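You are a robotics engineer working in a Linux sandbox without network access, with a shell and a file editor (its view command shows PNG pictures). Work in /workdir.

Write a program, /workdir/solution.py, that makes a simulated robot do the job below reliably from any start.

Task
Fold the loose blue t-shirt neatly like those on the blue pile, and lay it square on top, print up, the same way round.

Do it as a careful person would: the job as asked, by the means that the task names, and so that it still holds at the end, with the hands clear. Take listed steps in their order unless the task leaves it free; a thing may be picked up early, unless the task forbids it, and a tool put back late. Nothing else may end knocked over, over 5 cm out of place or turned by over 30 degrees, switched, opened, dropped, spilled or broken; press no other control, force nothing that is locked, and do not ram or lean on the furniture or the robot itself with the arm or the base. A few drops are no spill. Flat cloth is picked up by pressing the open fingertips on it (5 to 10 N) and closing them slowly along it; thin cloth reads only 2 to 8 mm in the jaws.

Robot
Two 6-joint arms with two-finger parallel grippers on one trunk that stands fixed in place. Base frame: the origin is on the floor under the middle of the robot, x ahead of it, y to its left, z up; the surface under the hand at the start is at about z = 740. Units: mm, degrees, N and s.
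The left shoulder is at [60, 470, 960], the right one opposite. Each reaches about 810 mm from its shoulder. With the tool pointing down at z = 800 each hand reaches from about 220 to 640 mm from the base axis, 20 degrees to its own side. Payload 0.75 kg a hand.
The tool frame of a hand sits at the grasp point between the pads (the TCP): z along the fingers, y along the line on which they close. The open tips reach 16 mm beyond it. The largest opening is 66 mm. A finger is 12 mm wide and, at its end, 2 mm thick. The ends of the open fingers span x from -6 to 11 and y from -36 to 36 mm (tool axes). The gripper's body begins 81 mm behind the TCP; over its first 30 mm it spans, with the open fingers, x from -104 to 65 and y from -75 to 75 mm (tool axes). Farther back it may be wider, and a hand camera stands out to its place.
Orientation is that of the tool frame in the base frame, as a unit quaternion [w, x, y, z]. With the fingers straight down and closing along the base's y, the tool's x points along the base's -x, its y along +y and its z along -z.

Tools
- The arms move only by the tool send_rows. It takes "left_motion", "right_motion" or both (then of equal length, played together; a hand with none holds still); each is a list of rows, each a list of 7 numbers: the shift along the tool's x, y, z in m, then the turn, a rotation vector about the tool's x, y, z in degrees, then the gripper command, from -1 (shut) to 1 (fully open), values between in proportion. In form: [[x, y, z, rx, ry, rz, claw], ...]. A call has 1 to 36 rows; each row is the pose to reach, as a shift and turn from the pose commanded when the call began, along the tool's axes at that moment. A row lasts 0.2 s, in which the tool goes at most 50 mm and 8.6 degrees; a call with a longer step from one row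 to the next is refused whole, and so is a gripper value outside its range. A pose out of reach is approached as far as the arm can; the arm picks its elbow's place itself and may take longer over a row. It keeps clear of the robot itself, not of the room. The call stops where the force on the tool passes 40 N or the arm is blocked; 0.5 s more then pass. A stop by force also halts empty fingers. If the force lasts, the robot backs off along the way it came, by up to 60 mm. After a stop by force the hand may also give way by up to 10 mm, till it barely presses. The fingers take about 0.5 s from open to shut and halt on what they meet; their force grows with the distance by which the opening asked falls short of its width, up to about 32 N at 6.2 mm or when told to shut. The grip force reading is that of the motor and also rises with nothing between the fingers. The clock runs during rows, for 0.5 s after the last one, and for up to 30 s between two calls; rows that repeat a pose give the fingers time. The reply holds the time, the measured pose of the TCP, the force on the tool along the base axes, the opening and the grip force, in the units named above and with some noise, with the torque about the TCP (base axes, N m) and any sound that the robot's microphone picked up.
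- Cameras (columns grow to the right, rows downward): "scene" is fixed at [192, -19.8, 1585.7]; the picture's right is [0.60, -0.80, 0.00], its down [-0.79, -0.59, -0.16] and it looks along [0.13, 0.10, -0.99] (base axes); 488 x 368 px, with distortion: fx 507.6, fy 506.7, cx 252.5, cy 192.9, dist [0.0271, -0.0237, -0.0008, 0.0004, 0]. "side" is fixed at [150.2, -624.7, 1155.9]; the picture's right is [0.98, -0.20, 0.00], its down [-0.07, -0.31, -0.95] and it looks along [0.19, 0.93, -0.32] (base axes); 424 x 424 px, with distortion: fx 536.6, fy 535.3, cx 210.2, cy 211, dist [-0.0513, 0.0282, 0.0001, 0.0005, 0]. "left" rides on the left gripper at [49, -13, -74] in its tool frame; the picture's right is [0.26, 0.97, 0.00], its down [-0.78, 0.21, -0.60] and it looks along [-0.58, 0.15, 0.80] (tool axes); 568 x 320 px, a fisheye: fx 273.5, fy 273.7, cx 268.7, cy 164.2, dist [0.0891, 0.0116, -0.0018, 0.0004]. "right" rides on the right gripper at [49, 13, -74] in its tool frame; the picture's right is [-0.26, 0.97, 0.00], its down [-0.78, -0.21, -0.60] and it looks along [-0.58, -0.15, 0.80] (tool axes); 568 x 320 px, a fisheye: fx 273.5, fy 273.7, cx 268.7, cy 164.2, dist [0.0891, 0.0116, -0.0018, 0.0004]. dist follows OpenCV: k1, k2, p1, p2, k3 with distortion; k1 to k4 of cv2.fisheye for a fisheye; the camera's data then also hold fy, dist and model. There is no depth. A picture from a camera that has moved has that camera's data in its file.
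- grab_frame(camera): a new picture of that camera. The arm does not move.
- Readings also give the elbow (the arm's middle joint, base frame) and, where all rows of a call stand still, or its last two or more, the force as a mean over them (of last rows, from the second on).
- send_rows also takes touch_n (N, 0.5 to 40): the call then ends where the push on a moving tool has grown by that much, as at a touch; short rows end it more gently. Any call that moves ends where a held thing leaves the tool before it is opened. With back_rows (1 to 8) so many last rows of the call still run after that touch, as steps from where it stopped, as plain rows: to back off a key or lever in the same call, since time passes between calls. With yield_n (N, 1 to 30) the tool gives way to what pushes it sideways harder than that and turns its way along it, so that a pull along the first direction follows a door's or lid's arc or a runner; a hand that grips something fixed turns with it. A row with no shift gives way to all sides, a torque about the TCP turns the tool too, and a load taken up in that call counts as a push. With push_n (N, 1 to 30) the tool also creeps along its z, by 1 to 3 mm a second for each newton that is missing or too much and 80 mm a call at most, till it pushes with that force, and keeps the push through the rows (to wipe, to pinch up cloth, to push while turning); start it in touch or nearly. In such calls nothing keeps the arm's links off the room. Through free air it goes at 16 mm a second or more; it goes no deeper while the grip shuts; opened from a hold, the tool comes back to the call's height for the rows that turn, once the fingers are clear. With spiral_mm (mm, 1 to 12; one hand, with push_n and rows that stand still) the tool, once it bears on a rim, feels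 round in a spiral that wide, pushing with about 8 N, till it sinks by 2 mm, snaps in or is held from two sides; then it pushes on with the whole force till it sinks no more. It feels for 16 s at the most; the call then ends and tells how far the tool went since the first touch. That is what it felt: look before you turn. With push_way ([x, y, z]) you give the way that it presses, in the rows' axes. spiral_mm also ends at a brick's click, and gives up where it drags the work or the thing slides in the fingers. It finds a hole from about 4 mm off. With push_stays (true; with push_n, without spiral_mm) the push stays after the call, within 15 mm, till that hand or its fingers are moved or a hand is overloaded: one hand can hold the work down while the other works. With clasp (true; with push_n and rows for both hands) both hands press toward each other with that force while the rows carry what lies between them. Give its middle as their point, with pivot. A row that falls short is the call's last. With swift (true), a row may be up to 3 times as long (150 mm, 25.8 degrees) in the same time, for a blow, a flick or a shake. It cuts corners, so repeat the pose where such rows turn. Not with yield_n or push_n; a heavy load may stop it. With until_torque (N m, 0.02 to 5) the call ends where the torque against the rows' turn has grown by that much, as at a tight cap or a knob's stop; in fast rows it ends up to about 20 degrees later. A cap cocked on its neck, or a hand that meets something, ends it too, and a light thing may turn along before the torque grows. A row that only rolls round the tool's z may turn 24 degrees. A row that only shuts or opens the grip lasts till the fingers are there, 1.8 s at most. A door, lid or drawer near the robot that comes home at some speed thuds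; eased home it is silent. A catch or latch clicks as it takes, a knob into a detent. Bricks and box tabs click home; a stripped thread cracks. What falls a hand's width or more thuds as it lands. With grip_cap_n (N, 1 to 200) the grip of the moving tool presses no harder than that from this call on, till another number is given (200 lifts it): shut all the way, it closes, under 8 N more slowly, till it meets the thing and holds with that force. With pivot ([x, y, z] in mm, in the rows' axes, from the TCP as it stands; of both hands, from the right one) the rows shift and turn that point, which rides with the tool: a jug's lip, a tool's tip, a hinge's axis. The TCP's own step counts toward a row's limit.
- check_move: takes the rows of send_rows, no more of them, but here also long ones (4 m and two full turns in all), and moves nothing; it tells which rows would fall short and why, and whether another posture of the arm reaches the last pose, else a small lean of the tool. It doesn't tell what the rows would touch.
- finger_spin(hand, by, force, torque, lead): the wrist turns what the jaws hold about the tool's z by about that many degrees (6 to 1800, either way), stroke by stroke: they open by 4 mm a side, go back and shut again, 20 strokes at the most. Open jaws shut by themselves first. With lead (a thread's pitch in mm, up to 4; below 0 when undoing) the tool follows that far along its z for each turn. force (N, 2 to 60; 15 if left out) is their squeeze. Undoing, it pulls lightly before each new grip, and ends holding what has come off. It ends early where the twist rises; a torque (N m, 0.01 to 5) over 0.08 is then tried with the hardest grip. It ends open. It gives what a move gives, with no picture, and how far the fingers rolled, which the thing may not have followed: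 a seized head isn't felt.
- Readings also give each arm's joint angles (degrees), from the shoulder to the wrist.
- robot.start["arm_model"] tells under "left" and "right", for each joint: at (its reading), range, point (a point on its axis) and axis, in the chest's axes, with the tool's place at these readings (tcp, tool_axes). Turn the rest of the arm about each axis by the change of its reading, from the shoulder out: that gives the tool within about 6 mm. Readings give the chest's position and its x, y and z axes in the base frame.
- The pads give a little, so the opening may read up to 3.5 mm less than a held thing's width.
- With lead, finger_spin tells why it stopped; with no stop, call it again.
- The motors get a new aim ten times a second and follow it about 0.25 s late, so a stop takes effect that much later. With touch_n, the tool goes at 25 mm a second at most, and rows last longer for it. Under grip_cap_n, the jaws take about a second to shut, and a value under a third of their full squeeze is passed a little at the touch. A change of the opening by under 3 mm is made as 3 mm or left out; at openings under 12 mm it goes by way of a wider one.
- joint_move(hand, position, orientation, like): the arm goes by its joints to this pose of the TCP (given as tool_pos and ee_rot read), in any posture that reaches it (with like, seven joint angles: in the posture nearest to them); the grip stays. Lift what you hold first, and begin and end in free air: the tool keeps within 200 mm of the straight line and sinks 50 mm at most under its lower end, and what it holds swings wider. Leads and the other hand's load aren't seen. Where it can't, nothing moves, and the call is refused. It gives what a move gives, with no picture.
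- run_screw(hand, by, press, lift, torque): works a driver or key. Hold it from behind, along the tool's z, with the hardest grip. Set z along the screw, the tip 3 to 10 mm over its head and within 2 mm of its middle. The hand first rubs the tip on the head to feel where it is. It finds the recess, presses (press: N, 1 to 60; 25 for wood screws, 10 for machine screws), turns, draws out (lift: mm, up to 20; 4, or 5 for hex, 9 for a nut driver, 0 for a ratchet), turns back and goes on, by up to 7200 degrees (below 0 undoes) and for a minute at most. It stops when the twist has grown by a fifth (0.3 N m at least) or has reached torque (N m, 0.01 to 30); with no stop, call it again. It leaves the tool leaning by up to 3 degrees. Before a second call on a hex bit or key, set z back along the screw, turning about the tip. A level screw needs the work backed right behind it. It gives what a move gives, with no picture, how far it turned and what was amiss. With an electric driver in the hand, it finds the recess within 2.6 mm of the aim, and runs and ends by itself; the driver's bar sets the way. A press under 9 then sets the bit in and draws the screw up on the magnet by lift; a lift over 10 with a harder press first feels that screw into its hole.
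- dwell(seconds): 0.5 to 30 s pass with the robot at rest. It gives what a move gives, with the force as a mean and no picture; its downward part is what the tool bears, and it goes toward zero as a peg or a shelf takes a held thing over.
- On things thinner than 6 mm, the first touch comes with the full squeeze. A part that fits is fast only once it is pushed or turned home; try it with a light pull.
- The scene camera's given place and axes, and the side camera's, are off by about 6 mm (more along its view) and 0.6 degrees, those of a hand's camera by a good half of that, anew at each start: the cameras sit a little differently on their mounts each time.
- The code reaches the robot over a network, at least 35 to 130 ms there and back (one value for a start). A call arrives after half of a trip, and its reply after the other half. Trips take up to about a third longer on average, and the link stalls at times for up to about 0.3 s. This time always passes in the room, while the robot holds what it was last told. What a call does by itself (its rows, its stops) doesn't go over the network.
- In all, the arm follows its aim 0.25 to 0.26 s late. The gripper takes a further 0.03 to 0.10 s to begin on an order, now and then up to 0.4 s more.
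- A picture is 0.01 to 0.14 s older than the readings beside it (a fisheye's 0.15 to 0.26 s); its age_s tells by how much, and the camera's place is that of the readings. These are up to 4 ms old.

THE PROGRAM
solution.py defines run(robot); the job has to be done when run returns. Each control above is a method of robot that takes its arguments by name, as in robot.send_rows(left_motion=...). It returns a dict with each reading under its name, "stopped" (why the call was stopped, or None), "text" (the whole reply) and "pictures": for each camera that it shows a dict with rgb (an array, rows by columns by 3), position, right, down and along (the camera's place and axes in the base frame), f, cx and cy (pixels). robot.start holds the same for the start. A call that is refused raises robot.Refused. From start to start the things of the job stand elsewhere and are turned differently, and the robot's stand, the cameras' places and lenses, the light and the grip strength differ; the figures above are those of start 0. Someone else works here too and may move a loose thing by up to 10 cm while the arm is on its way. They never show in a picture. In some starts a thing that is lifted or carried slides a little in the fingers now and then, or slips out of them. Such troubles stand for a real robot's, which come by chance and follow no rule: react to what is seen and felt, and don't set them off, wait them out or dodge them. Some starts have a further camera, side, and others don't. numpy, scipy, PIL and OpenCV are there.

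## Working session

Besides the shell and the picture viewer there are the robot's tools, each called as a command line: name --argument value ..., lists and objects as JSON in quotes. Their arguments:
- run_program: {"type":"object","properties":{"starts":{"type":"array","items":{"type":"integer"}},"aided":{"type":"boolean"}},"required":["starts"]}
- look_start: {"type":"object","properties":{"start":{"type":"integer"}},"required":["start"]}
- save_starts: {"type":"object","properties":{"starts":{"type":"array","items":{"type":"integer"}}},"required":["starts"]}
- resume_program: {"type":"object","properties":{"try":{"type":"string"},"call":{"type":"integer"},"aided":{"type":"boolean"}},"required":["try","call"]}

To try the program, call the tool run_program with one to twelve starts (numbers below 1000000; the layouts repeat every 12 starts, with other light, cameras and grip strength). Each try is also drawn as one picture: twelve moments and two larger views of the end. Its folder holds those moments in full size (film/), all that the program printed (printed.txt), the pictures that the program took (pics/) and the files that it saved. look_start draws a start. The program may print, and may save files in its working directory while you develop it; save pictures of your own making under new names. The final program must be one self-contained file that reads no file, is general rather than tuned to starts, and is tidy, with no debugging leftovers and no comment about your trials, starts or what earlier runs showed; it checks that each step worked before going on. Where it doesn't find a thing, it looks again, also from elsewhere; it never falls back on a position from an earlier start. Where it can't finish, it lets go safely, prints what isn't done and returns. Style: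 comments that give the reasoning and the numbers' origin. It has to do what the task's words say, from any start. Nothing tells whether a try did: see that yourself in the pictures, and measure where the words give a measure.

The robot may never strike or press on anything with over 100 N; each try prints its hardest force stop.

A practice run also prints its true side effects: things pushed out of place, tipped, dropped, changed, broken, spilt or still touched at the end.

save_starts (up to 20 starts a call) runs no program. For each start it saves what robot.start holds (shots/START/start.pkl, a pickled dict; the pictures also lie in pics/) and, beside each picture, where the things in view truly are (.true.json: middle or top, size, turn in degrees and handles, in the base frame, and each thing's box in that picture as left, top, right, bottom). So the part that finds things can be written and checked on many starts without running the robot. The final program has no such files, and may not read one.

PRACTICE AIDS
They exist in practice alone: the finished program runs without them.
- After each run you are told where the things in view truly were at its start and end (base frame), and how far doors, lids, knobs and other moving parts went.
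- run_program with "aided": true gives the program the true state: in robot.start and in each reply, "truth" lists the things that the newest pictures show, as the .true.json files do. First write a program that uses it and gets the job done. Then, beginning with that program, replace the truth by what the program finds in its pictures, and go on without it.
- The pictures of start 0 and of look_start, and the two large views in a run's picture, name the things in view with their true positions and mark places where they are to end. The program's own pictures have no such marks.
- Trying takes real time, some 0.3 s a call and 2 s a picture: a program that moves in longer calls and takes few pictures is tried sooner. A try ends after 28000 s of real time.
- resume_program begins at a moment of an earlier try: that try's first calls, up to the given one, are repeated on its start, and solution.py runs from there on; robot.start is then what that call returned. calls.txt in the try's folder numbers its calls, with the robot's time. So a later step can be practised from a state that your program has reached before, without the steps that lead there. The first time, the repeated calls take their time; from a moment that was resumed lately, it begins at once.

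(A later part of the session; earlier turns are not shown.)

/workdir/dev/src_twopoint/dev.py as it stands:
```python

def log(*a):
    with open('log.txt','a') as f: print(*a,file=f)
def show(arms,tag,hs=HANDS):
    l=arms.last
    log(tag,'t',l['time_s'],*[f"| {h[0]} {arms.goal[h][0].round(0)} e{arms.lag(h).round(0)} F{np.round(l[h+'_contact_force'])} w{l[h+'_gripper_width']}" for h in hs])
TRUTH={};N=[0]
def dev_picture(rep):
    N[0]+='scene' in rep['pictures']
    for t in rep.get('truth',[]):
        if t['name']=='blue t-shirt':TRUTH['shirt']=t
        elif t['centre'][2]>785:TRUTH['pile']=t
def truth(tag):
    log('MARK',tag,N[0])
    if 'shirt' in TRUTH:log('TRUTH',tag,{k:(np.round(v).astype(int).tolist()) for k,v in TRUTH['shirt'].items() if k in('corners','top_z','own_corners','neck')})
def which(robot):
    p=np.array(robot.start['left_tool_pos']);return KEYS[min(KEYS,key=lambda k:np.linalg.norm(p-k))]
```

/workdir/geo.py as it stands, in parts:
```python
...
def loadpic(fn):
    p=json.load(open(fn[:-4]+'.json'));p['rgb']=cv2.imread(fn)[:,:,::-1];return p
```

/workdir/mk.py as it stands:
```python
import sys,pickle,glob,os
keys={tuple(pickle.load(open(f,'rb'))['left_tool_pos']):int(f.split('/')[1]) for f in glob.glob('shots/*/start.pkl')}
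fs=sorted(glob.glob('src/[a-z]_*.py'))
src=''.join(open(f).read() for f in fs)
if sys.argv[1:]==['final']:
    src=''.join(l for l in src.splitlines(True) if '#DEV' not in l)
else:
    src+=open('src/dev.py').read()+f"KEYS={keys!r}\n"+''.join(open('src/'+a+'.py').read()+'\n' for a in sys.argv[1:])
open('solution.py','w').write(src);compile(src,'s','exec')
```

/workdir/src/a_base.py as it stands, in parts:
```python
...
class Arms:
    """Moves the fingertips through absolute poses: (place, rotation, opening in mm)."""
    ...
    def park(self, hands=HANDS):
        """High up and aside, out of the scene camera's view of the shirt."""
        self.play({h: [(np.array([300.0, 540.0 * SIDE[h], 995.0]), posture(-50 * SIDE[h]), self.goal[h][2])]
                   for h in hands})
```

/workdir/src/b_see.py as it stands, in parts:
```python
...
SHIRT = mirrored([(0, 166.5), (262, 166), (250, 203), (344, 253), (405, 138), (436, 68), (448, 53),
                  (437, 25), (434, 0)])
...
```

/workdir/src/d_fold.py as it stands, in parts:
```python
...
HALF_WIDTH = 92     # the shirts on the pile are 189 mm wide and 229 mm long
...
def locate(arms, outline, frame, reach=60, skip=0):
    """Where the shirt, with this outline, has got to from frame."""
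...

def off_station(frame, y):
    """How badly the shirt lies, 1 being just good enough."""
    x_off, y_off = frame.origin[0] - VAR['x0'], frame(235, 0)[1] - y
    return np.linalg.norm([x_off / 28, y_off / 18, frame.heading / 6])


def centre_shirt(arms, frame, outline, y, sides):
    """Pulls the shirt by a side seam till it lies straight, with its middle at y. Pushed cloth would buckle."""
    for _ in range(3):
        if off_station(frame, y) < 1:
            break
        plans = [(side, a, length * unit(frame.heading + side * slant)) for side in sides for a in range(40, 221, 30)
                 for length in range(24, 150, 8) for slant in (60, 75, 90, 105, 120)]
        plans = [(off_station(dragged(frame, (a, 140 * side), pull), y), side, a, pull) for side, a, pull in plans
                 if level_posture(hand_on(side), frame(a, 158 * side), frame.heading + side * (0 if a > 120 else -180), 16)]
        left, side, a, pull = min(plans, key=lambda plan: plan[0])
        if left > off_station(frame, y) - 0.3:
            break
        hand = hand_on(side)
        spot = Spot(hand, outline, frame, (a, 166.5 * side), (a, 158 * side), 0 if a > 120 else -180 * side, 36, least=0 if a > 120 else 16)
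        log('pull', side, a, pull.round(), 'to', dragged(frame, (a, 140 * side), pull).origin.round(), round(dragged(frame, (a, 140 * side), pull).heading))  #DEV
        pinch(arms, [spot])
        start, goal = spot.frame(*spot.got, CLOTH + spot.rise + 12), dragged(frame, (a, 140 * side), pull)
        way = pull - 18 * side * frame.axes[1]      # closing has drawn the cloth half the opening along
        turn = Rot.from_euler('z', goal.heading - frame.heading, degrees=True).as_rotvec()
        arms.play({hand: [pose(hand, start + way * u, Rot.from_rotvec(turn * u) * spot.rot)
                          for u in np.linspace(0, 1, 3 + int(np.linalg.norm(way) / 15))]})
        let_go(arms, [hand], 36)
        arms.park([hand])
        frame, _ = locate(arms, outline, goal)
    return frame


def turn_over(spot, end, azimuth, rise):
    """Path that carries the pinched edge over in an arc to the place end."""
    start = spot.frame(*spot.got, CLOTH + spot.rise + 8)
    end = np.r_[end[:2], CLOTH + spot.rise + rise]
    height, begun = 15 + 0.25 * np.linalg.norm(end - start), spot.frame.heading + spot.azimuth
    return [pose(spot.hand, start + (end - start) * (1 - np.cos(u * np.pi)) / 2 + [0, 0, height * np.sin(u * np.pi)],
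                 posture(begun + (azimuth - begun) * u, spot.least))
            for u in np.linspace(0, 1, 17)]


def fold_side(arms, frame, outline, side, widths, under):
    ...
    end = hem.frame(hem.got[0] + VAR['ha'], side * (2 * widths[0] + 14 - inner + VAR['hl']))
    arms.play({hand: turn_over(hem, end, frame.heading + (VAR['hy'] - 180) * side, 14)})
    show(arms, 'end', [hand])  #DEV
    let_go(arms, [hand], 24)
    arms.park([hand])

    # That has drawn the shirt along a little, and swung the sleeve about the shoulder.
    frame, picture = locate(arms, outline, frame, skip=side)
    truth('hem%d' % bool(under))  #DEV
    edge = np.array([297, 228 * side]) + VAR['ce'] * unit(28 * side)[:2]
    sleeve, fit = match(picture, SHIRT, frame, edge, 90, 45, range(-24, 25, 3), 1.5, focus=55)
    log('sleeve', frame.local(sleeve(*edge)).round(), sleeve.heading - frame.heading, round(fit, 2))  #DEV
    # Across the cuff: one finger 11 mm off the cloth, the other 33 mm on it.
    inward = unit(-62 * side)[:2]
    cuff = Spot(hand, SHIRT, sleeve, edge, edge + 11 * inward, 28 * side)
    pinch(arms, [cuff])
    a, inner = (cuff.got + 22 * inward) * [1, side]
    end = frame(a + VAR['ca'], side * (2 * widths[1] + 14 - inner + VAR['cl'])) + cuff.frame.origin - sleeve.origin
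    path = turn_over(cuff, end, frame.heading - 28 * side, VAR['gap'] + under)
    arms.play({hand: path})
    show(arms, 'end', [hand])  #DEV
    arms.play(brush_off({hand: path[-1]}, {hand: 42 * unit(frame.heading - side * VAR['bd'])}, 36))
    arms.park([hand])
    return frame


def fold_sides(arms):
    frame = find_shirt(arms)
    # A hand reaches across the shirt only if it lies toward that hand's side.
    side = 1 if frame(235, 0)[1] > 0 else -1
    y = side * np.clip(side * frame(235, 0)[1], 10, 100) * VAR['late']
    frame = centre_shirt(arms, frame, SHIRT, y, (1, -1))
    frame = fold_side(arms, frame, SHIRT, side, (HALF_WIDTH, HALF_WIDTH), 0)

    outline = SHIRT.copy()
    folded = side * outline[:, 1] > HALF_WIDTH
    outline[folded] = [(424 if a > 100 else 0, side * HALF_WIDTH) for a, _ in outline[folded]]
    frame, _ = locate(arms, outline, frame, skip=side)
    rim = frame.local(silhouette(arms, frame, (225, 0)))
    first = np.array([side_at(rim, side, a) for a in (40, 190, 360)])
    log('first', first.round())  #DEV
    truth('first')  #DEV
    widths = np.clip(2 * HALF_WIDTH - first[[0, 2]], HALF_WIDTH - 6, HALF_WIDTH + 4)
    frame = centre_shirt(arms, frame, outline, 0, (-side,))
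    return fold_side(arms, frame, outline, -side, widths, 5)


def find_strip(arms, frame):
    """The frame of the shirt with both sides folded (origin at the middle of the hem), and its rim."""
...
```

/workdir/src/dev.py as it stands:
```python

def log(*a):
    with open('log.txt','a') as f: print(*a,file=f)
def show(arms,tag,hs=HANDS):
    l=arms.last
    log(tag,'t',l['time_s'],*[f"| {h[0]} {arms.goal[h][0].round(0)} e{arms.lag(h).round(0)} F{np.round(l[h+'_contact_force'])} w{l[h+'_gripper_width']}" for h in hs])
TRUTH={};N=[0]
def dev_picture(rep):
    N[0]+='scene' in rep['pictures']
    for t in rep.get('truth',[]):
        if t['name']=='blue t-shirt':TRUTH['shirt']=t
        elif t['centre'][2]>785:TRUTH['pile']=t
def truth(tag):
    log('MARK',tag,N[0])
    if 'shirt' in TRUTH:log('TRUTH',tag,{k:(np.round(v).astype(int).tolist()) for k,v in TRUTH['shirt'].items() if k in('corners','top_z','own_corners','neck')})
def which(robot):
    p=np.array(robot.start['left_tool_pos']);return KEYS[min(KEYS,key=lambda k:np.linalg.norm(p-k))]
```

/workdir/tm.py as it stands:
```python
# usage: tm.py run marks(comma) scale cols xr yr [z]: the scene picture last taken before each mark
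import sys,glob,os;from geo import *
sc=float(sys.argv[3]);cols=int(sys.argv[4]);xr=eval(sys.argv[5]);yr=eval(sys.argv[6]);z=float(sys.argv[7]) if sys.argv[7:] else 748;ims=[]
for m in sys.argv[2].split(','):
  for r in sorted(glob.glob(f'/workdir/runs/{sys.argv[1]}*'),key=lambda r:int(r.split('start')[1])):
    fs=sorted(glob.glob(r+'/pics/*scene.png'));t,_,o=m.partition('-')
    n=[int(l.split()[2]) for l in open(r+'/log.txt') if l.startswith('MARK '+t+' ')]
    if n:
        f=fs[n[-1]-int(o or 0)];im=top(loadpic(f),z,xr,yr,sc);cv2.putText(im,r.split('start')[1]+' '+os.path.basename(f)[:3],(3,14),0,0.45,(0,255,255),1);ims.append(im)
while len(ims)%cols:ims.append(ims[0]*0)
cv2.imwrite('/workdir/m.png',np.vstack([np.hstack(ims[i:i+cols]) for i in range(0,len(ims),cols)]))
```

```bash
cd /workdir; grep -H -E "TROUBLE|SHORT|MISS|^first|^strip|^pull|^locate|^sleeve|^shirt|^end" runs/024*/log.txt | sed 's/runs.024_start//;s/.log.txt//' | cut -c1-110; python tm.py 024 hem0,first,hem1,second 2.2 8 "(160,680)" "(-230,230)"
```

```text
0:shirt [250. -94.] 21.5 0.98
0:pull 1 40 [14. 95.  0.] to [225.   2.   0.] 6
0:locate [222. -25.] 10.24984772437843 0.96
0:pull -1 220 [ -8. -23.   0.] to [217. -40.   0.] 9
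0:locate [218. -25.] 7.51395692177746 0.95
0:pull 1 40 [ 9. 22.  0.] to [217.  -1.   0.] 4
0:locate [215. -17.] 6.005161043771665 0.96
0:end t 70.0 | r [236. -57. 757.] e[ 3. -1.  3.] F[-4. -8.  4.] w2.5
0:locate [216. -35.] 9.505161043771665 0.98
0:sleeve [ 270. -233.] -12.0 0.99
0:end t 87.9 | r [539.  48. 753.] e[3. 1. 4.] F[3. 3. 2.] w3.5
0:locate [214. -35.] 9.005161043771665 0.97
0:first [53. 70. 86.]
0:pull 1 40 [11. 30.  0.] to [213.  -3.   0.] 4
0:locate [202.  -7.] 5.167865067919826 0.93
0:end t 126.2 | l [243.  67. 753.] e[2. 3. 3.] F[-5.  9.  3.] w3.0
0:locate [197.  56.] -4.332134932080174 0.98
0:sleeve [273. 218.] 15.0 0.95
0:end t 142.9 | l [521.  31. 757.] e[ 2. -0.  6.] F[-0.  1.  4.] w3.5
0:strip [197.  35.] 0.5 len 440.0 w [142, 165, 168, 176, 188]
1:shirt [192.  77.] -3.5 0.98
1:end t 15.9 | l [232. 124. 753.] e[1. 2. 3.] F[-3.  6.  4.] w3.6
1:locate [190.  90.] -5.0 0.99
1:sleeve [282. 221.] 12.0 0.99
1:end t 36.0 | l [542.  54. 752.] e[ 1. -1.  3.] F[ 4. -3.  3.] w2.2
1:locate [185.  88.] -3.5 0.97
1:first [ 83.  88. 103.]
1:pull -1 220 [ 36. -72.   0.] to [202. -15.   0.] 4
1:locate [181. -14.] 8.437667744325363 0.94
1:pull -1 220 [ -9. -22.   0.] to [176. -29.   0.] 7
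1:locate [178. -23.] 7.201776941724396 0.93
1:end t 81.9 | r [224. -76. 756.] e[ 1. -1.  3.] F[-4. -7.  3.] w2.9
1:locate [183. -44.] 10.701776941724397 0.97
1:sleeve [ 277. -219.] -12.0 0.99
1:end t 99.0 | r [519.  41. 758.] e[1. 0. 2.] F[2. 4. 1.] w1.8
1:strip [198. -33.] 11.4 len 427.0 w [166, 170, 175, 184, 195]
2:shirt [234.  81.] 5.0 0.99
2:pull -1 220 [ -18. -102.    0.] to [222. -11.   0.] 2
2:locate [228.  16.] -2.076627050903823 0.97
2:end t 34.0 | l [271.  69. 752.] e[-1.  2.  2.] F[-6. 10.  4.] w3.1
2:locate [225.  33.] -4.076627050903824 0.99
2:sleeve [298. 233.] 9.0 1.0
2:end t 50.5 | l [562.  -9. 750.] e[ 2. -2.  6.] F[ 4. -3.  4.] w3.4
2:locate [230.  37.] -7.076627050903824 0.99
2:first [60. 78. 86.]
2:pull -1 40 [ 16. -37.   0.] to [229.  -4.   0.] 0
2:locate [221.  10.] -3.9156115132300995 0.94
2:end t 84.9 | r [275. -69. 753.] e[ 1. -1.  3.] F[-5. -8.  4.] w2.4
2:locate [223. -45.] 5.5843884867699005 0.98
2:sleeve [ 270. -231.] -12.0 0.99
2:end t 101.6 | r [559. -17. 756.] e[3. 1. 5.] F[3. 4. 2.] w3.4
2:strip [223. -15.] -1.0 len 436.0 w [125, 146, 158, 169, 184]
3:shirt [205.  44.] -3.5 0.99
3:end t 13.6 | l [243. 110. 760.] e[2. 2. 3.] F[-4.  7.  4.] w2.3
3:locate [198.  69.] -7.0 0.99
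3:sleeve [288. 230.] 12.0 1.0
3:end t 33.2 | l [548.  19. 753.] e[ 1. -2.  6.] F[ 3. -2.  3.] w3.8
3:locate [197.  67.] -6.0 0.98
3:first [71. 81. 99.]
3:pull -1 220 [ 20. -44.   0.] to [203.   5.   0.] -1
3:locate [187.   9.] 0.9374546510757671 0.95
3:end t 68.3 | r [231. -39. 755.] e[ 1. -2.  1.] F[ -5. -10.   3.] w3.2
3:locate [192. -17.] 5.437454651075767 0.99
3:sleeve [ 277. -231.] -12.0 1.0
3:end t 89.7 | r [536.  34. 757.] e[-0. -0.  1.] F[7. 7. 1.] w4.0
3:strip [194.  19.] -2.7 len 431.0 w [131, 146, 160, 173, 190]
4:shirt [222.  62.] -3.5 0.99
4:pull -1 220 [ 10. -47.   0.] to [224.   3.   0.] -1
4:locate [221.  17.] -1.0044057792756216 0.95
4:end t 27.4 | l [250.  75. 762.] e[1. 3. 2.] F[-4.  7.  3.] w2.2
4:locate [215.  39.] -3.5044057792756216 0.97
4:sleeve [291. 216.] 12.0 1.0
4:end t 43.8 | l [545.  13. 753.] e[2. 0. 2.] F[ 2. -1.  3.] w3.0
4:locate [211.  37.] -2.5044057792756216 0.97
4:first [88. 85. 87.]
4:pull -1 220 [ 15. -28.   0.] to [217.  -4.   0.] 1
4:locate [205.   7.] 0.34627895986295176 0.95
4:end t 74.8 | r [255. -77. 755.] e[ 2. -1.  3.] F[-4. -9.  4.] w2.4
4:locate [209. -25.] 5.846278959862952 0.98
4:sleeve [ 271. -222.] -15.0 1.0
4:end t 91.5 | r [546.   4. 756.] e[3. 1. 5.] F[3. 2. 2.] w3.8
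4:strip [213. -13.] 3.0 len 428.0 w [165, 171, 176, 181, 189]
5:shirt [223. -88.] 5.0 0.96
5:end t 16.3 | r [ 252. -138.  755.] e[ 1. -2.  3.] F[-3. -4.  4.] w2.2
5:locate [ 216. -109.] 7.5 0.98
5:sleeve [ 274. -233.] -15.0 1.0
5:end t 38.5 | r [538. -47. 752.] e[2. 0. 3.] F[-6. -6.  3.] w2.9
5:locate [ 212. -107.] 6.0 0.98
5:first [ 89.  82. 103.]
5:pull 1 220 [14. 87.  0.] to [212.  -1.   0.] 1
5:locate [204.   2.] -3.722029656095298 0.97
5:end t 75.3 | l [225.  63. 757.] e[2. 2. 3.] F[-4.  9.  3.] w3.6
5:locate [197.  27.] -7.722029656095298 1.0
5:sleeve [285. 236.] 12.0 0.99
5:end t 95.0 | l [520. -39. 757.] e[ 3. -3.  8.] F[ 2. -3.  4.] w2.4
5:strip [197.  15.] -9.2 len 445.0 w [150, 162, 172, 178, 185]
6:shirt [232. -73.] 1.5 0.99
6:pull 1 190 [-20.  69.   0.] to [210.  -2.   0.] 1
6:locate [207. -14.] 0.9063954472771748 0.97
6:end t 33.4 | r [239. -73. 755.] e[ 2. -2.  3.] F[-5. -7.  4.] w3.4
6:locate [211. -29.] 3.4063954472771747 0.99
6:sleeve [ 292. -237.] -9.0 0.99
6:end t 50.8 | r [537.   4. 752.] e[2. 0. 5.] F[1. 1. 3.] w3.6
6:locate [209. -28.] 2.4063954472771747 0.97
6:first [51. 69. 84.]
6:pull 1 220 [11. 21.  0.] to [214.   3.   0.] 0
6:locate [199. -10.] 1.3711145305553707 0.91
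6:end t 86.9 | l [231.  61. 759.] e[2. 4. 2.] F[-4.  7.  3.] w3.1
6:locate [199.  55.] -8.12888546944463 0.98
6:sleeve [270. 210.] 18.0 1.0
6:end t 104.7 | l [523.   8. 759.] e[4. 1. 4.] F[ 4. -5.  3.] w3.6
6:strip [204.  37.] -4.0 len 438.0 w [146, 168, 169, 181, 193]
7:shirt [199.  56.] -4.0 0.97
7:end t 15.2 | l [241. 105. 756.] e[4. 3. 2.] F[-4.  6.  3.] w3.3
7:locate [195.  73.] -6.0 0.99
7:sleeve [295. 230.] 9.0 0.95
7:end t 31.9 | l [536.  35. 753.] e[5. 1. 3.] F[ 2. -3.  4.] w3.3
7:locate [195.  75.] -7.5 0.98
7:first [70. 83. 97.]
7:pull -1 220 [ 21. -52.   0.] to [201.   2.   0.] -2
7:locate [192.   5.] 0.7090124845445096 0.93
7:end t 64.2 | r [232. -58. 762.] e[ 1. -3.  2.] F[-5. -8.  4.] w2.2
7:locate [195. -27.] 6.20901248454451 0.98
7:sleeve [ 270. -219.] -6.0 0.79
7:end t 86.3 | r [521.  36. 759.] e[3. 1. 1.] F[6. 5. 1.] w3.3
7:strip [200.  -7.] 5.5 len 433.0 w [149, 156, 160, 173, 181]
```

View /workdir/m.png

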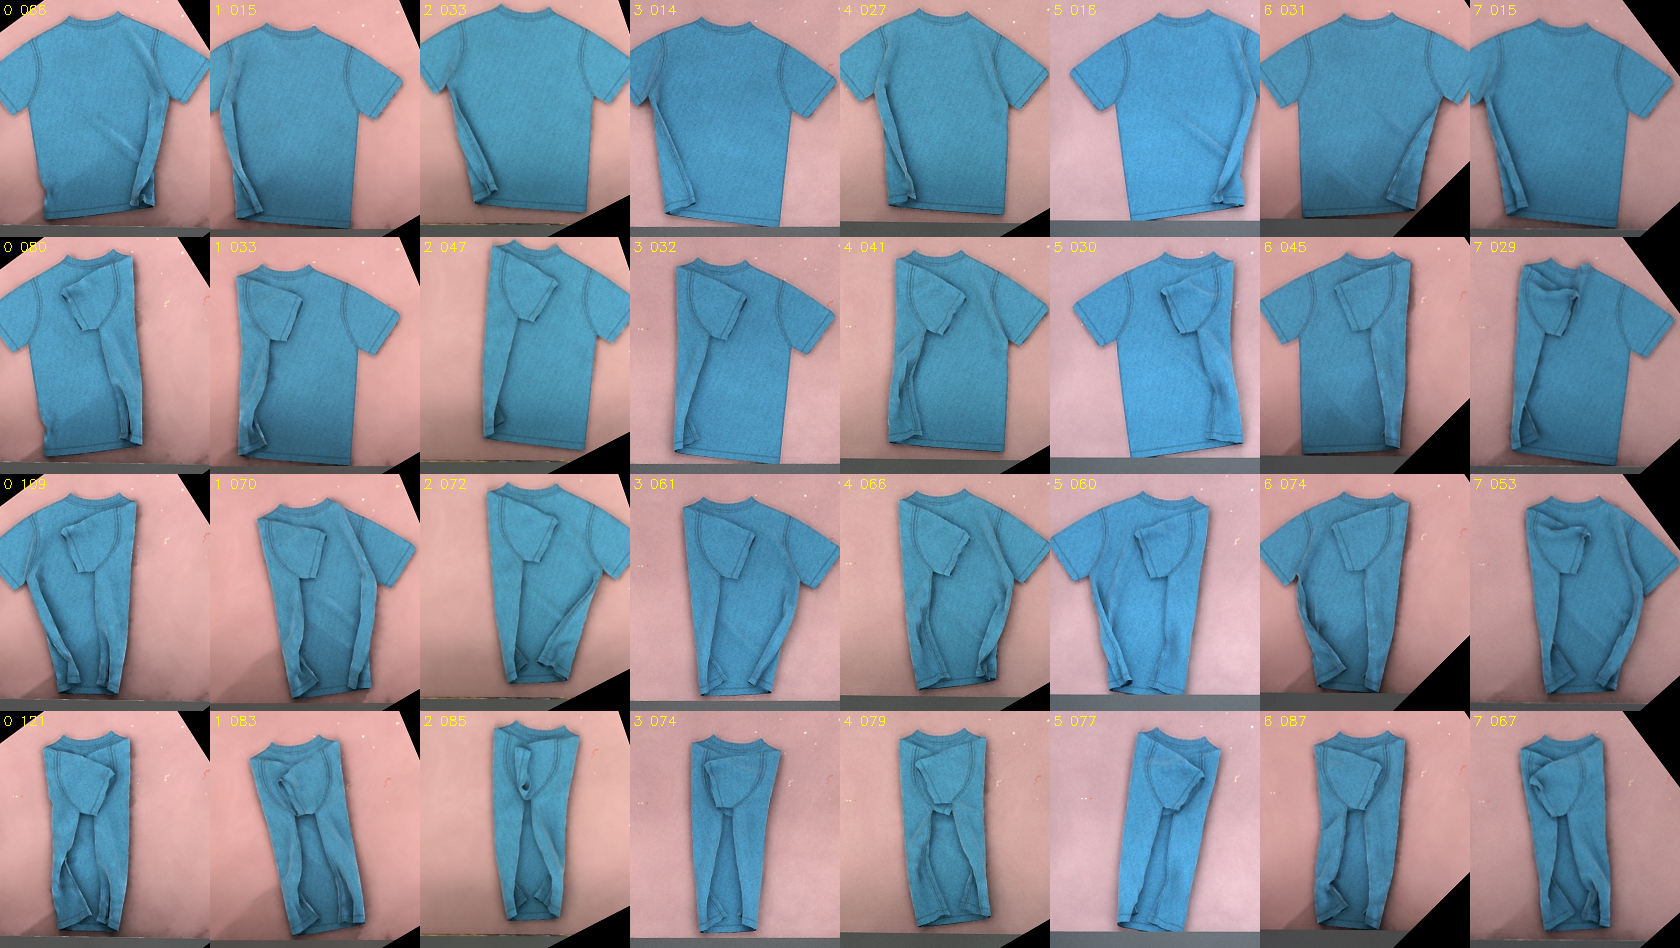

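```bash
cd /workdir && python - <<'EOF'
d=open('src/d_fold.py').read()
d=d.replace("""    outline = SHIRT.copy()
    folded = side * outline[:, 1] > HALF_WIDTH
    outline[folded] = [(424 if a > 100 else 0, side * HALF_WIDTH) for a, _ in outline[folded]]
    frame, _ = locate(arms, outline, frame, skip=side)
""","""    frame, _ = locate(arms, SHIRT, frame, skip=side)
""")
d=d.replace("""    widths = np.clip(2""","""    outline = np.array([(0, first[0]), (190, first[1]), (424, first[2]), *SHIRT[5:] * [1, 1]]) * [1, side]
    widths = np.clip(2""").replace("*SHIRT[5:] * [1, 1]]","*SHIRT[5:]]")
d=d.replace("""def off_station(frame, y):""","""def off_station(frame, y, heading):""").replace("frame.heading / 6])","(frame.heading - heading) / 5.5])")
d=d.replace("def centre_shirt(arms, frame, outline, y, sides):","def centre_shirt(arms, frame, outline, station, sides):")
d=d.replace("off_station(frame, y) < 1","off_station(frame, *station) < 1").replace("pull), y), side","pull), *station), side").replace("off_station(frame, y) - 0.3","off_station(frame, *station) - 0.4")
d=d.replace("way = pull - 18 * side * frame.axes[1]      # closing has drawn the cloth half the opening along","way = pull - 5 * side * frame.axes[1]      # closing has drawn the cloth along, but some of it is slack")
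d=d.replace("range(24, 150, 8)","range(16, 150, 8)")
d=d.replace("""    y = side * np.clip(side * frame(235, 0)[1], 10, 100) * VAR['late']
    frame = centre_shirt(arms, frame, SHIRT, y, (1, -1))""","""    y = side * np.clip(side * frame(235, 0)[1], 15, 120)
    frame = centre_shirt(arms, frame, SHIRT, (y, np.clip(frame.heading, -5, 5)), (1, -1))""")
d=d.replace("centre_shirt(arms, frame, outline, 0, (-side,))","centre_shirt(arms, frame, outline, (0, -3 * side), (-side,))")
d=d.replace("def turn_over(spot, end, azimuth, rise):","def turn_over(spot, end, azimuth, rise, arc=0.25):").replace("15 + 0.25 * np.linalg.norm(end - start)","15 + arc * np.linalg.norm(end - start)")
d=d.replace("VAR['gap'] + under)","VAR['gap'] + under, VAR['arc'])")
d=d.replace("    truth('hem%d' % bool(under))  #DEV\n","    truth('hem%d' % bool(under))  #DEV\n")
open('src/d_fold.py','w').write(d)
EOF
cat > src/x3.py <<'EOF'
VAR={}
def run(robot):
    arms=Arms(robot);k=which(robot);VAR.update(x0=212,ha=5,hl=18,hy=8,ce=20,cl=4,gap=12,bd=88,arc=(0.25,0.1)[k%2],ca=(-2,5)[k//2%2]);log(VAR)
    try:
        arms.park();F,rim=find_strip(arms,fold_sides(arms))
    except Trouble as e:
        log('TROUBLE',e);print(e)
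EOF
python mk.py x3
```

```text
(no output)
```

run_program --starts '[4,5,6,7,8,9,10,11]' --aided true

```text
start 4: the program ran to its end; ended at 88 s after 57 calls; force stops 0; side effects: none; picture: runs/025_start4/film.png
truly, at the start (base frame, mm): blue t-shirt middle [451.0, 41.0, 742.0], its own corners (two of the hem, then the upper outer ends) [[212.0, -115.0, 742.0], [228.0, 218.0, 742.0], [578.0, 287.0, 743.0], [554.0, -217.0, 743.0]], the middle of its top edge [654.0, 31.0, 742.0], 100% lying open; folded blue t-shirt middle [339.0, 468.0, 792.0], turned -106.0 degrees; folded blue t-shirt middle [347.0, 460.0, 771.0], turned -105.0 degrees; folded blue t-shirt middle [342.0, 469.0, 750.0], turned -108.0 degrees
truly, at the end (base frame, mm): blue t-shirt middle [429.0, -12.0, 747.0], its own corners (two of the hem, then the upper outer ends) [[228.0, -36.0, 750.0], [243.0, 126.0, 750.0], [535.0, -67.0, 752.0], [554.0, 41.0, 757.0]], the middle of its top edge [624.0, -9.0, 742.0], 53% lying open; folded blue t-shirt middle [339.0, 468.0, 792.0], turned -106.0 degrees; folded blue t-shirt middle [347.0, 460.0, 771.0], turned -105.0 degrees; folded blue t-shirt middle [342.0, 469.0, 750.0], turned -108.0 degrees

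start 5: the program ran to its end; ended at 95 s after 61 calls; force stops 0; side effects: none; picture: runs/025_start5/film.png
truly, at the start (base frame, mm): blue t-shirt middle [446.0, -66.0, 742.0], its own corners (two of the hem, then the upper outer ends) [[228.0, -250.0, 742.0], [202.0, 82.0, 742.0], [541.0, 194.0, 743.0], [580.0, -308.0, 743.0]], the middle of its top edge [648.0, -50.0, 742.0], 100% lying open; folded blue t-shirt middle [395.0, 393.0, 792.0], turned -90.0 degrees
truly, at the end (base frame, mm): blue t-shirt middle [425.0, 7.0, 747.0], its own corners (two of the hem, then the upper outer ends) [[222.0, 4.0, 755.0], [240.0, 48.0, 757.0], [530.0, -51.0, 757.0], [524.0, 39.0, 752.0]], the middle of its top edge [620.0, 4.0, 742.0], 52% lying open; folded blue t-shirt middle [395.0, 393.0, 792.0], turned -90.0 degrees; folded blue t-shirt middle [407.0, 392.0, 771.0], turned -89.0 degrees; folded blue t-shirt middle [399.0, 396.0, 750.0], turned -92.0 degrees

start 6: the program ran to its end; ended at 105 s after 63 calls; force stops 0; side effects: none; picture: runs/025_start6/film.png
truly, at the start (base frame, mm): blue t-shirt middle [444.0, -66.0, 742.0], its own corners (two of the hem, then the upper outer ends) [[216.0, -238.0, 742.0], [209.0, 95.0, 742.0], [553.0, 189.0, 743.0], [565.0, -316.0, 743.0]], the middle of its top edge [647.0, -61.0, 742.0], 100% lying open; folded blue t-shirt middle [398.0, 495.0, 792.0], turned -70.0 degrees; folded blue t-shirt middle [409.0, 496.0, 771.0], turned -69.0 degrees; folded blue t-shirt middle [402.0, 501.0, 750.0], turned -72.0 degrees
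truly, at the end (base frame, mm): blue t-shirt middle [415.0, 35.0, 748.0], its own corners (two of the hem, then the upper outer ends) [[193.0, 22.0, 747.0], [213.0, 82.0, 756.0], [529.0, -22.0, 756.0], [549.0, 62.0, 754.0]], the middle of its top edge [609.0, 16.0, 742.0], 50% lying open; folded blue t-shirt middle [398.0, 495.0, 792.0], turned -70.0 degrees; folded blue t-shirt middle [409.0, 496.0, 771.0], turned -69.0 degrees; folded blue t-shirt middle [402.0, 501.0, 750.0], turned -72.0 degrees

start 7: the program ran to its end; ended at 96 s after 64 calls; force stops 0; side effects: none; picture: runs/025_start7/film.png
truly, at the start (base frame, mm): blue t-shirt middle [430.0, 40.0, 742.0], its own corners (two of the hem, then the upper outer ends) [[189.0, -111.0, 742.0], [210.0, 221.0, 742.0], [561.0, 285.0, 743.0], [528.0, -219.0, 743.0]], the middle of its top edge [633.0, 28.0, 742.0], 100% lying open; folded blue t-shirt middle [377.0, 409.0, 792.0], turned -80.0 degrees; folded blue t-shirt middle [389.0, 415.0, 771.0], turned -79.0 degrees; folded blue t-shirt middle [382.0, 419.0, 750.0], turned -82.0 degrees
truly, at the end (base frame, mm): blue t-shirt middle [422.0, -13.0, 748.0], its own corners (two of the hem, then the upper outer ends) [[204.0, -74.0, 758.0], [226.0, -6.0, 756.0], [542.0, -36.0, 761.0], [530.0, 61.0, 756.0]], the middle of its top edge [616.0, 0.0, 742.0], 50% lying open; folded blue t-shirt middle [377.0, 409.0, 792.0], turned -80.0 degrees; folded blue t-shirt middle [389.0, 415.0, 771.0], turned -79.0 degrees; folded blue t-shirt middle [382.0, 419.0, 750.0], turned -82.0 degrees

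start 8: the program ran to its end; ended at 96 s after 58 calls; force stops 0; side effects: none; picture: runs/025_start8/film.png
truly, at the start (base frame, mm): blue t-shirt middle [428.0, -39.0, 742.0], its own corners (two of the hem, then the upper outer ends) [[205.0, -217.0, 742.0], [188.0, 115.0, 742.0], [530.0, 219.0, 743.0], [556.0, -285.0, 743.0]], the middle of its top edge [631.0, -28.0, 742.0], 100% lying open; folded blue t-shirt middle [408.0, 385.0, 792.0], turned -69.0 degrees; folded blue t-shirt middle [419.0, 384.0, 771.0], turned -67.0 degrees; folded blue t-shirt middle [412.0, 388.0, 750.0], turned -70.0 degrees
truly, at the end (base frame, mm): blue t-shirt middle [408.0, 11.0, 748.0], its own corners (two of the hem, then the upper outer ends) [[204.0, -7.0, 757.0], [216.0, 54.0, 755.0], [510.0, -49.0, 763.0], [519.0, 61.0, 748.0]], the middle of its top edge [605.0, 7.0, 742.0], 54% lying open; folded blue t-shirt middle [408.0, 385.0, 792.0], turned -69.0 degrees; folded blue t-shirt middle [419.0, 384.0, 771.0], turned -67.0 degrees; folded blue t-shirt middle [412.0, 388.0, 750.0], turned -70.0 degrees

start 9: the program ran to its end; ended at 91 s after 64 calls; force stops 0; side effects: none; picture: runs/025_start9/film.png
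truly, at the start (base frame, mm): blue t-shirt middle [451.0, 53.0, 742.0], its own corners (two of the hem, then the upper outer ends) [[223.0, -119.0, 742.0], [216.0, 214.0, 742.0], [560.0, 308.0, 743.0], [572.0, -197.0, 742.0]], the middle of its top edge [654.0, 57.0, 742.0], 100% lying open; folded blue t-shirt middle [388.0, 442.0, 792.0], turned -79.0 degrees; folded blue t-shirt middle [400.0, 447.0, 771.0], turned -77.0 degrees; folded blue t-shirt middle [393.0, 452.0, 750.0], turned -80.0 degrees
truly, at the end (base frame, mm): blue t-shirt middle [423.0, -21.0, 747.0], its own corners (two of the hem, then the upper outer ends) [[222.0, -55.0, 749.0], [230.0, 21.0, 758.0], [538.0, -89.0, 747.0], [532.0, 39.0, 757.0]], the middle of its top edge [618.0, -37.0, 742.0], 50% lying open; folded blue t-shirt middle [388.0, 442.0, 792.0], turned -79.0 degrees; folded blue t-shirt middle [400.0, 447.0, 771.0], turned -77.0 degrees; folded blue t-shirt middle [393.0, 452.0, 750.0], turned -80.0 degrees

start 10: the program ran to its end; ended at 100 s after 66 calls; force stops 0; side effects: none; picture: runs/025_start10/film.png
truly, at the start (base frame, mm): blue t-shirt middle [460.0, 68.0, 742.0], its own corners (two of the hem, then the upper outer ends) [[231.0, -102.0, 742.0], [226.0, 231.0, 742.0], [569.0, 321.0, 742.0], [579.0, -183.0, 743.0]], the middle of its top edge [663.0, 71.0, 742.0], 100% lying open; folded blue t-shirt middle [371.0, 412.0, 792.0], turned -70.0 degrees; folded blue t-shirt middle [382.0, 411.0, 771.0], turned -68.0 degrees; folded blue t-shirt middle [374.0, 416.0, 750.0], turned -71.0 degrees
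truly, at the end (base frame, mm): blue t-shirt middle [431.0, -12.0, 748.0], its own corners (two of the hem, then the upper outer ends) [[217.0, -36.0, 749.0], [233.0, 21.0, 755.0], [535.0, -85.0, 752.0], [545.0, 53.0, 763.0]], the middle of its top edge [626.0, -40.0, 742.0], 48% lying open; folded blue t-shirt middle [371.0, 412.0, 792.0], turned -70.0 degrees; folded blue t-shirt middle [382.0, 411.0, 771.0], turned -68.0 degrees; folded blue t-shirt middle [374.0, 416.0, 750.0], turned -71.0 degrees

start 11: the program ran to its end; ended at 92 s after 57 calls; force stops 0; side effects: none; picture: runs/025_start11/film.png
truly, at the start (base frame, mm): blue t-shirt middle [437.0, 20.0, 742.0], its own corners (two of the hem, then the upper outer ends) [[199.0, -137.0, 742.0], [213.0, 196.0, 742.0], [563.0, 267.0, 743.0], [541.0, -237.0, 743.0]], the middle of its top edge [640.0, 11.0, 742.0], 100% lying open; folded blue t-shirt middle [344.0, 496.0, 792.0], turned -64.0 degrees; folded blue t-shirt middle [354.0, 495.0, 771.0], turned -63.0 degrees; folded blue t-shirt middle [346.0, 497.0, 750.0], turned -66.0 degrees
truly, at the end (base frame, mm): blue t-shirt middle [419.0, 0.0, 748.0], its own corners (two of the hem, then the upper outer ends) [[202.0, -49.0, 756.0], [227.0, -3.0, 746.0], [539.0, -16.0, 757.0], [523.0, 78.0, 762.0]], the middle of its top edge [613.0, 26.0, 742.0], 49% lying open; folded blue t-shirt middle [344.0, 496.0, 792.0], turned -64.0 degrees; folded blue t-shirt middle [354.0, 495.0, 771.0], turned -63.0 degrees; folded blue t-shirt middle [346.0, 497.0, 750.0], turned -66.0 degrees
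```

```bash
cd /workdir; grep -H -E "TROUBLE|SHORT|MISS|^first|^strip|^pull|^locate|^shirt" runs/025*/log.txt | sed 's/runs.025_start//;s/.log.txt//;s/\(\.[0-9]\)[0-9]\{5,\}/\1/' | cut -c1-110; python tm.py 025 hem0,first,hem1,second 2.2 8 "(160,680)" "(-230,230)"
```

```text
10:shirt [225.  70.] 1.0 0.96
10:locate [215.  88.] -1.0 0.99
10:locate [214.  87.] 0.0 0.98
10:first [84. 80. 92.]
10:pull -1 220 [-23. -85.   0.] to [197.  10.   0.] -2
10:locate [205.  32.] -7.7 0.97
10:locate [196.   6.] -3.2 0.99
10:strip [198.  11.] -5.0 len 434.0 w [158, 165, 164, 164, 166]
11:shirt [217.  35.] -2.5 0.97
11:locate [208.  59.] -6.0 0.98
11:locate [205.  58.] -5.5 0.98
11:first [77. 83. 97.]
11:pull -1 220 [  7. -39.   0.] to [205.  10.   0.] -3
11:locate [202.   6.] -2.4 0.98
11:locate [195. -18.] 1.5 0.99
11:strip [199. -30.] 8.3 len 444.0 w [159, 166, 167, 172, 176]
4:shirt [222.  62.] -3.5 0.99
4:locate [217.  79.] -5.5 0.99
4:locate [214.  78.] -4.0 0.98
4:first [129.  87.  93.]
4:pull -1 220 [ -4. -64.   0.] to [207.  10.   0.] -3
4:locate [201.  23.] -5.3 0.95
4:locate [200.   2.] -2.3 0.97
4:strip [203.  15.] -3.1 len 433.0 w [214, 180, 176, 179, 185]
5:shirt [223. -88.] 5.0 0.96
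5:locate [ 218. -113.] 8.5 0.98
5:locate [ 213. -111.] 6.5 0.98
5:first [ 91.  93. 103.]
5:pull 1 220 [13. 87.  0.] to [212.  -4.   0.] 1
5:locate [209.  -4.] 0.2 0.98
5:locate [200.  18.] -3.7 0.99
5:strip [199.  21.] -3.7 len 443.0 w [179, 189, 187, 184, 188]
6:shirt [232. -73.] 1.5 0.99
6:locate [227. -99.] 5.0 0.99
6:locate [224. -98.] 3.5 0.98
6:first [65. 68. 80.]
6:pull 1 220 [-5. 88.  0.] to [215.  -5.   0.] 2
6:MISS ['left']
6:locate [196.  11.] -0.5 0.95
6:locate [194.  33.] -4.0 0.99
6:strip [206.  55.] -4.6 len 438.0 w [173, 177, 171, 173, 179]
7:shirt [199.  56.] -4.0 0.97
7:locate [193.  82.] -7.5 0.99
7:locate [188.  80.] -6.0 0.98
7:first [75. 76. 79.]
7:pull -1 220 [ 26. -58.   0.] to [197.  -3.   0.] 0
7:locate [191.  -4.] 1.9 0.94
7:locate [186. -27.] 5.4 0.98
7:strip [196. -36.] 5.2 len 434.0 w [173, 170, 168, 169, 173]
8:shirt [192. -46.] 2.5 0.98
8:locate [184. -71.] 6.0 0.99
8:locate [179. -68.] 4.5 0.98
8:first [92. 91. 90.]
8:pull 1 220 [24. 51.  0.] to [189.   4.   0.] -1
8:locate [177.  14.] -3.7 0.97
8:locate [175.  26.] -5.7 0.99
8:strip [177.  30.] -3.5 len 439.0 w [188, 199, 191, 184, 178]
9:shirt [220.  49.] 1.0 0.99
9:locate [214.  74.] -2.5 0.99
9:locate [211.  72.] -0.5 0.98
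9:first [79. 79. 94.]
9:pull -1 220 [-19. -69.   0.] to [197.  10.   0.] -2
9:locate [199.  22.] -5.3 0.96
9:locate [192.  -8.] -0.3 0.98
9:strip [199. -20.] -1.2 len 431.0 w [172, 178, 169, 175, 178]
```

View /workdir/m.png

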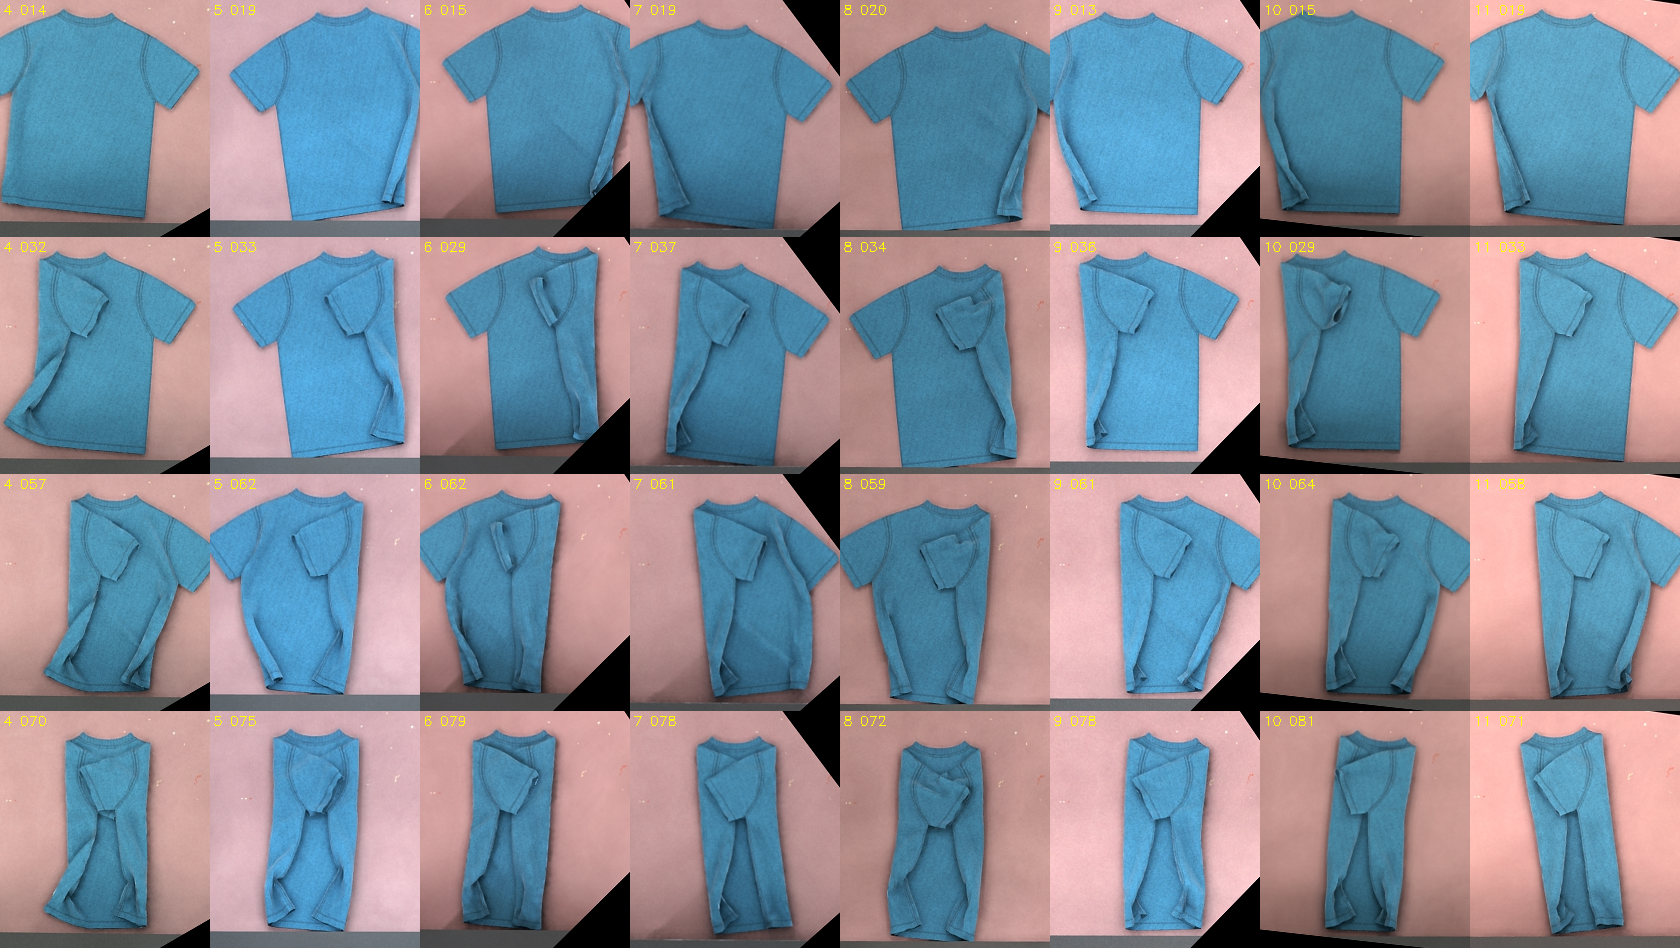

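```bash
cd /workdir && python - <<'EOF'
import glob;from geo import *
ims=[]
for m in ('hem0','first','second'):
  for k,yc in ((5,-200),(7,160),(8,-160),(9,155),(10,170),(11,140)):
    r=f'runs/025_start{k}';fs=sorted(glob.glob(r+'/pics/*scene.png'))
    n=[int(l.split()[2]) for l in open(r+'/log.txt') if l.startswith('MARK '+m+' ')][-1]
    if m=='second':yc=0
    im=top(loadpic(fs[n]),748,(170,420),(yc-100,yc+100),0.72).astype('f4');im=np.clip((im-im[150:250,100:180].mean((0,1)))*2+[150,130,80],0,255).astype('u1');ims.append(im[:347,:277])
cv2.imwrite('m.png',np.vstack([np.hstack(ims[i:i+6]) for i in (0,6,12)]))
EOF
```

```text
(no output)
```

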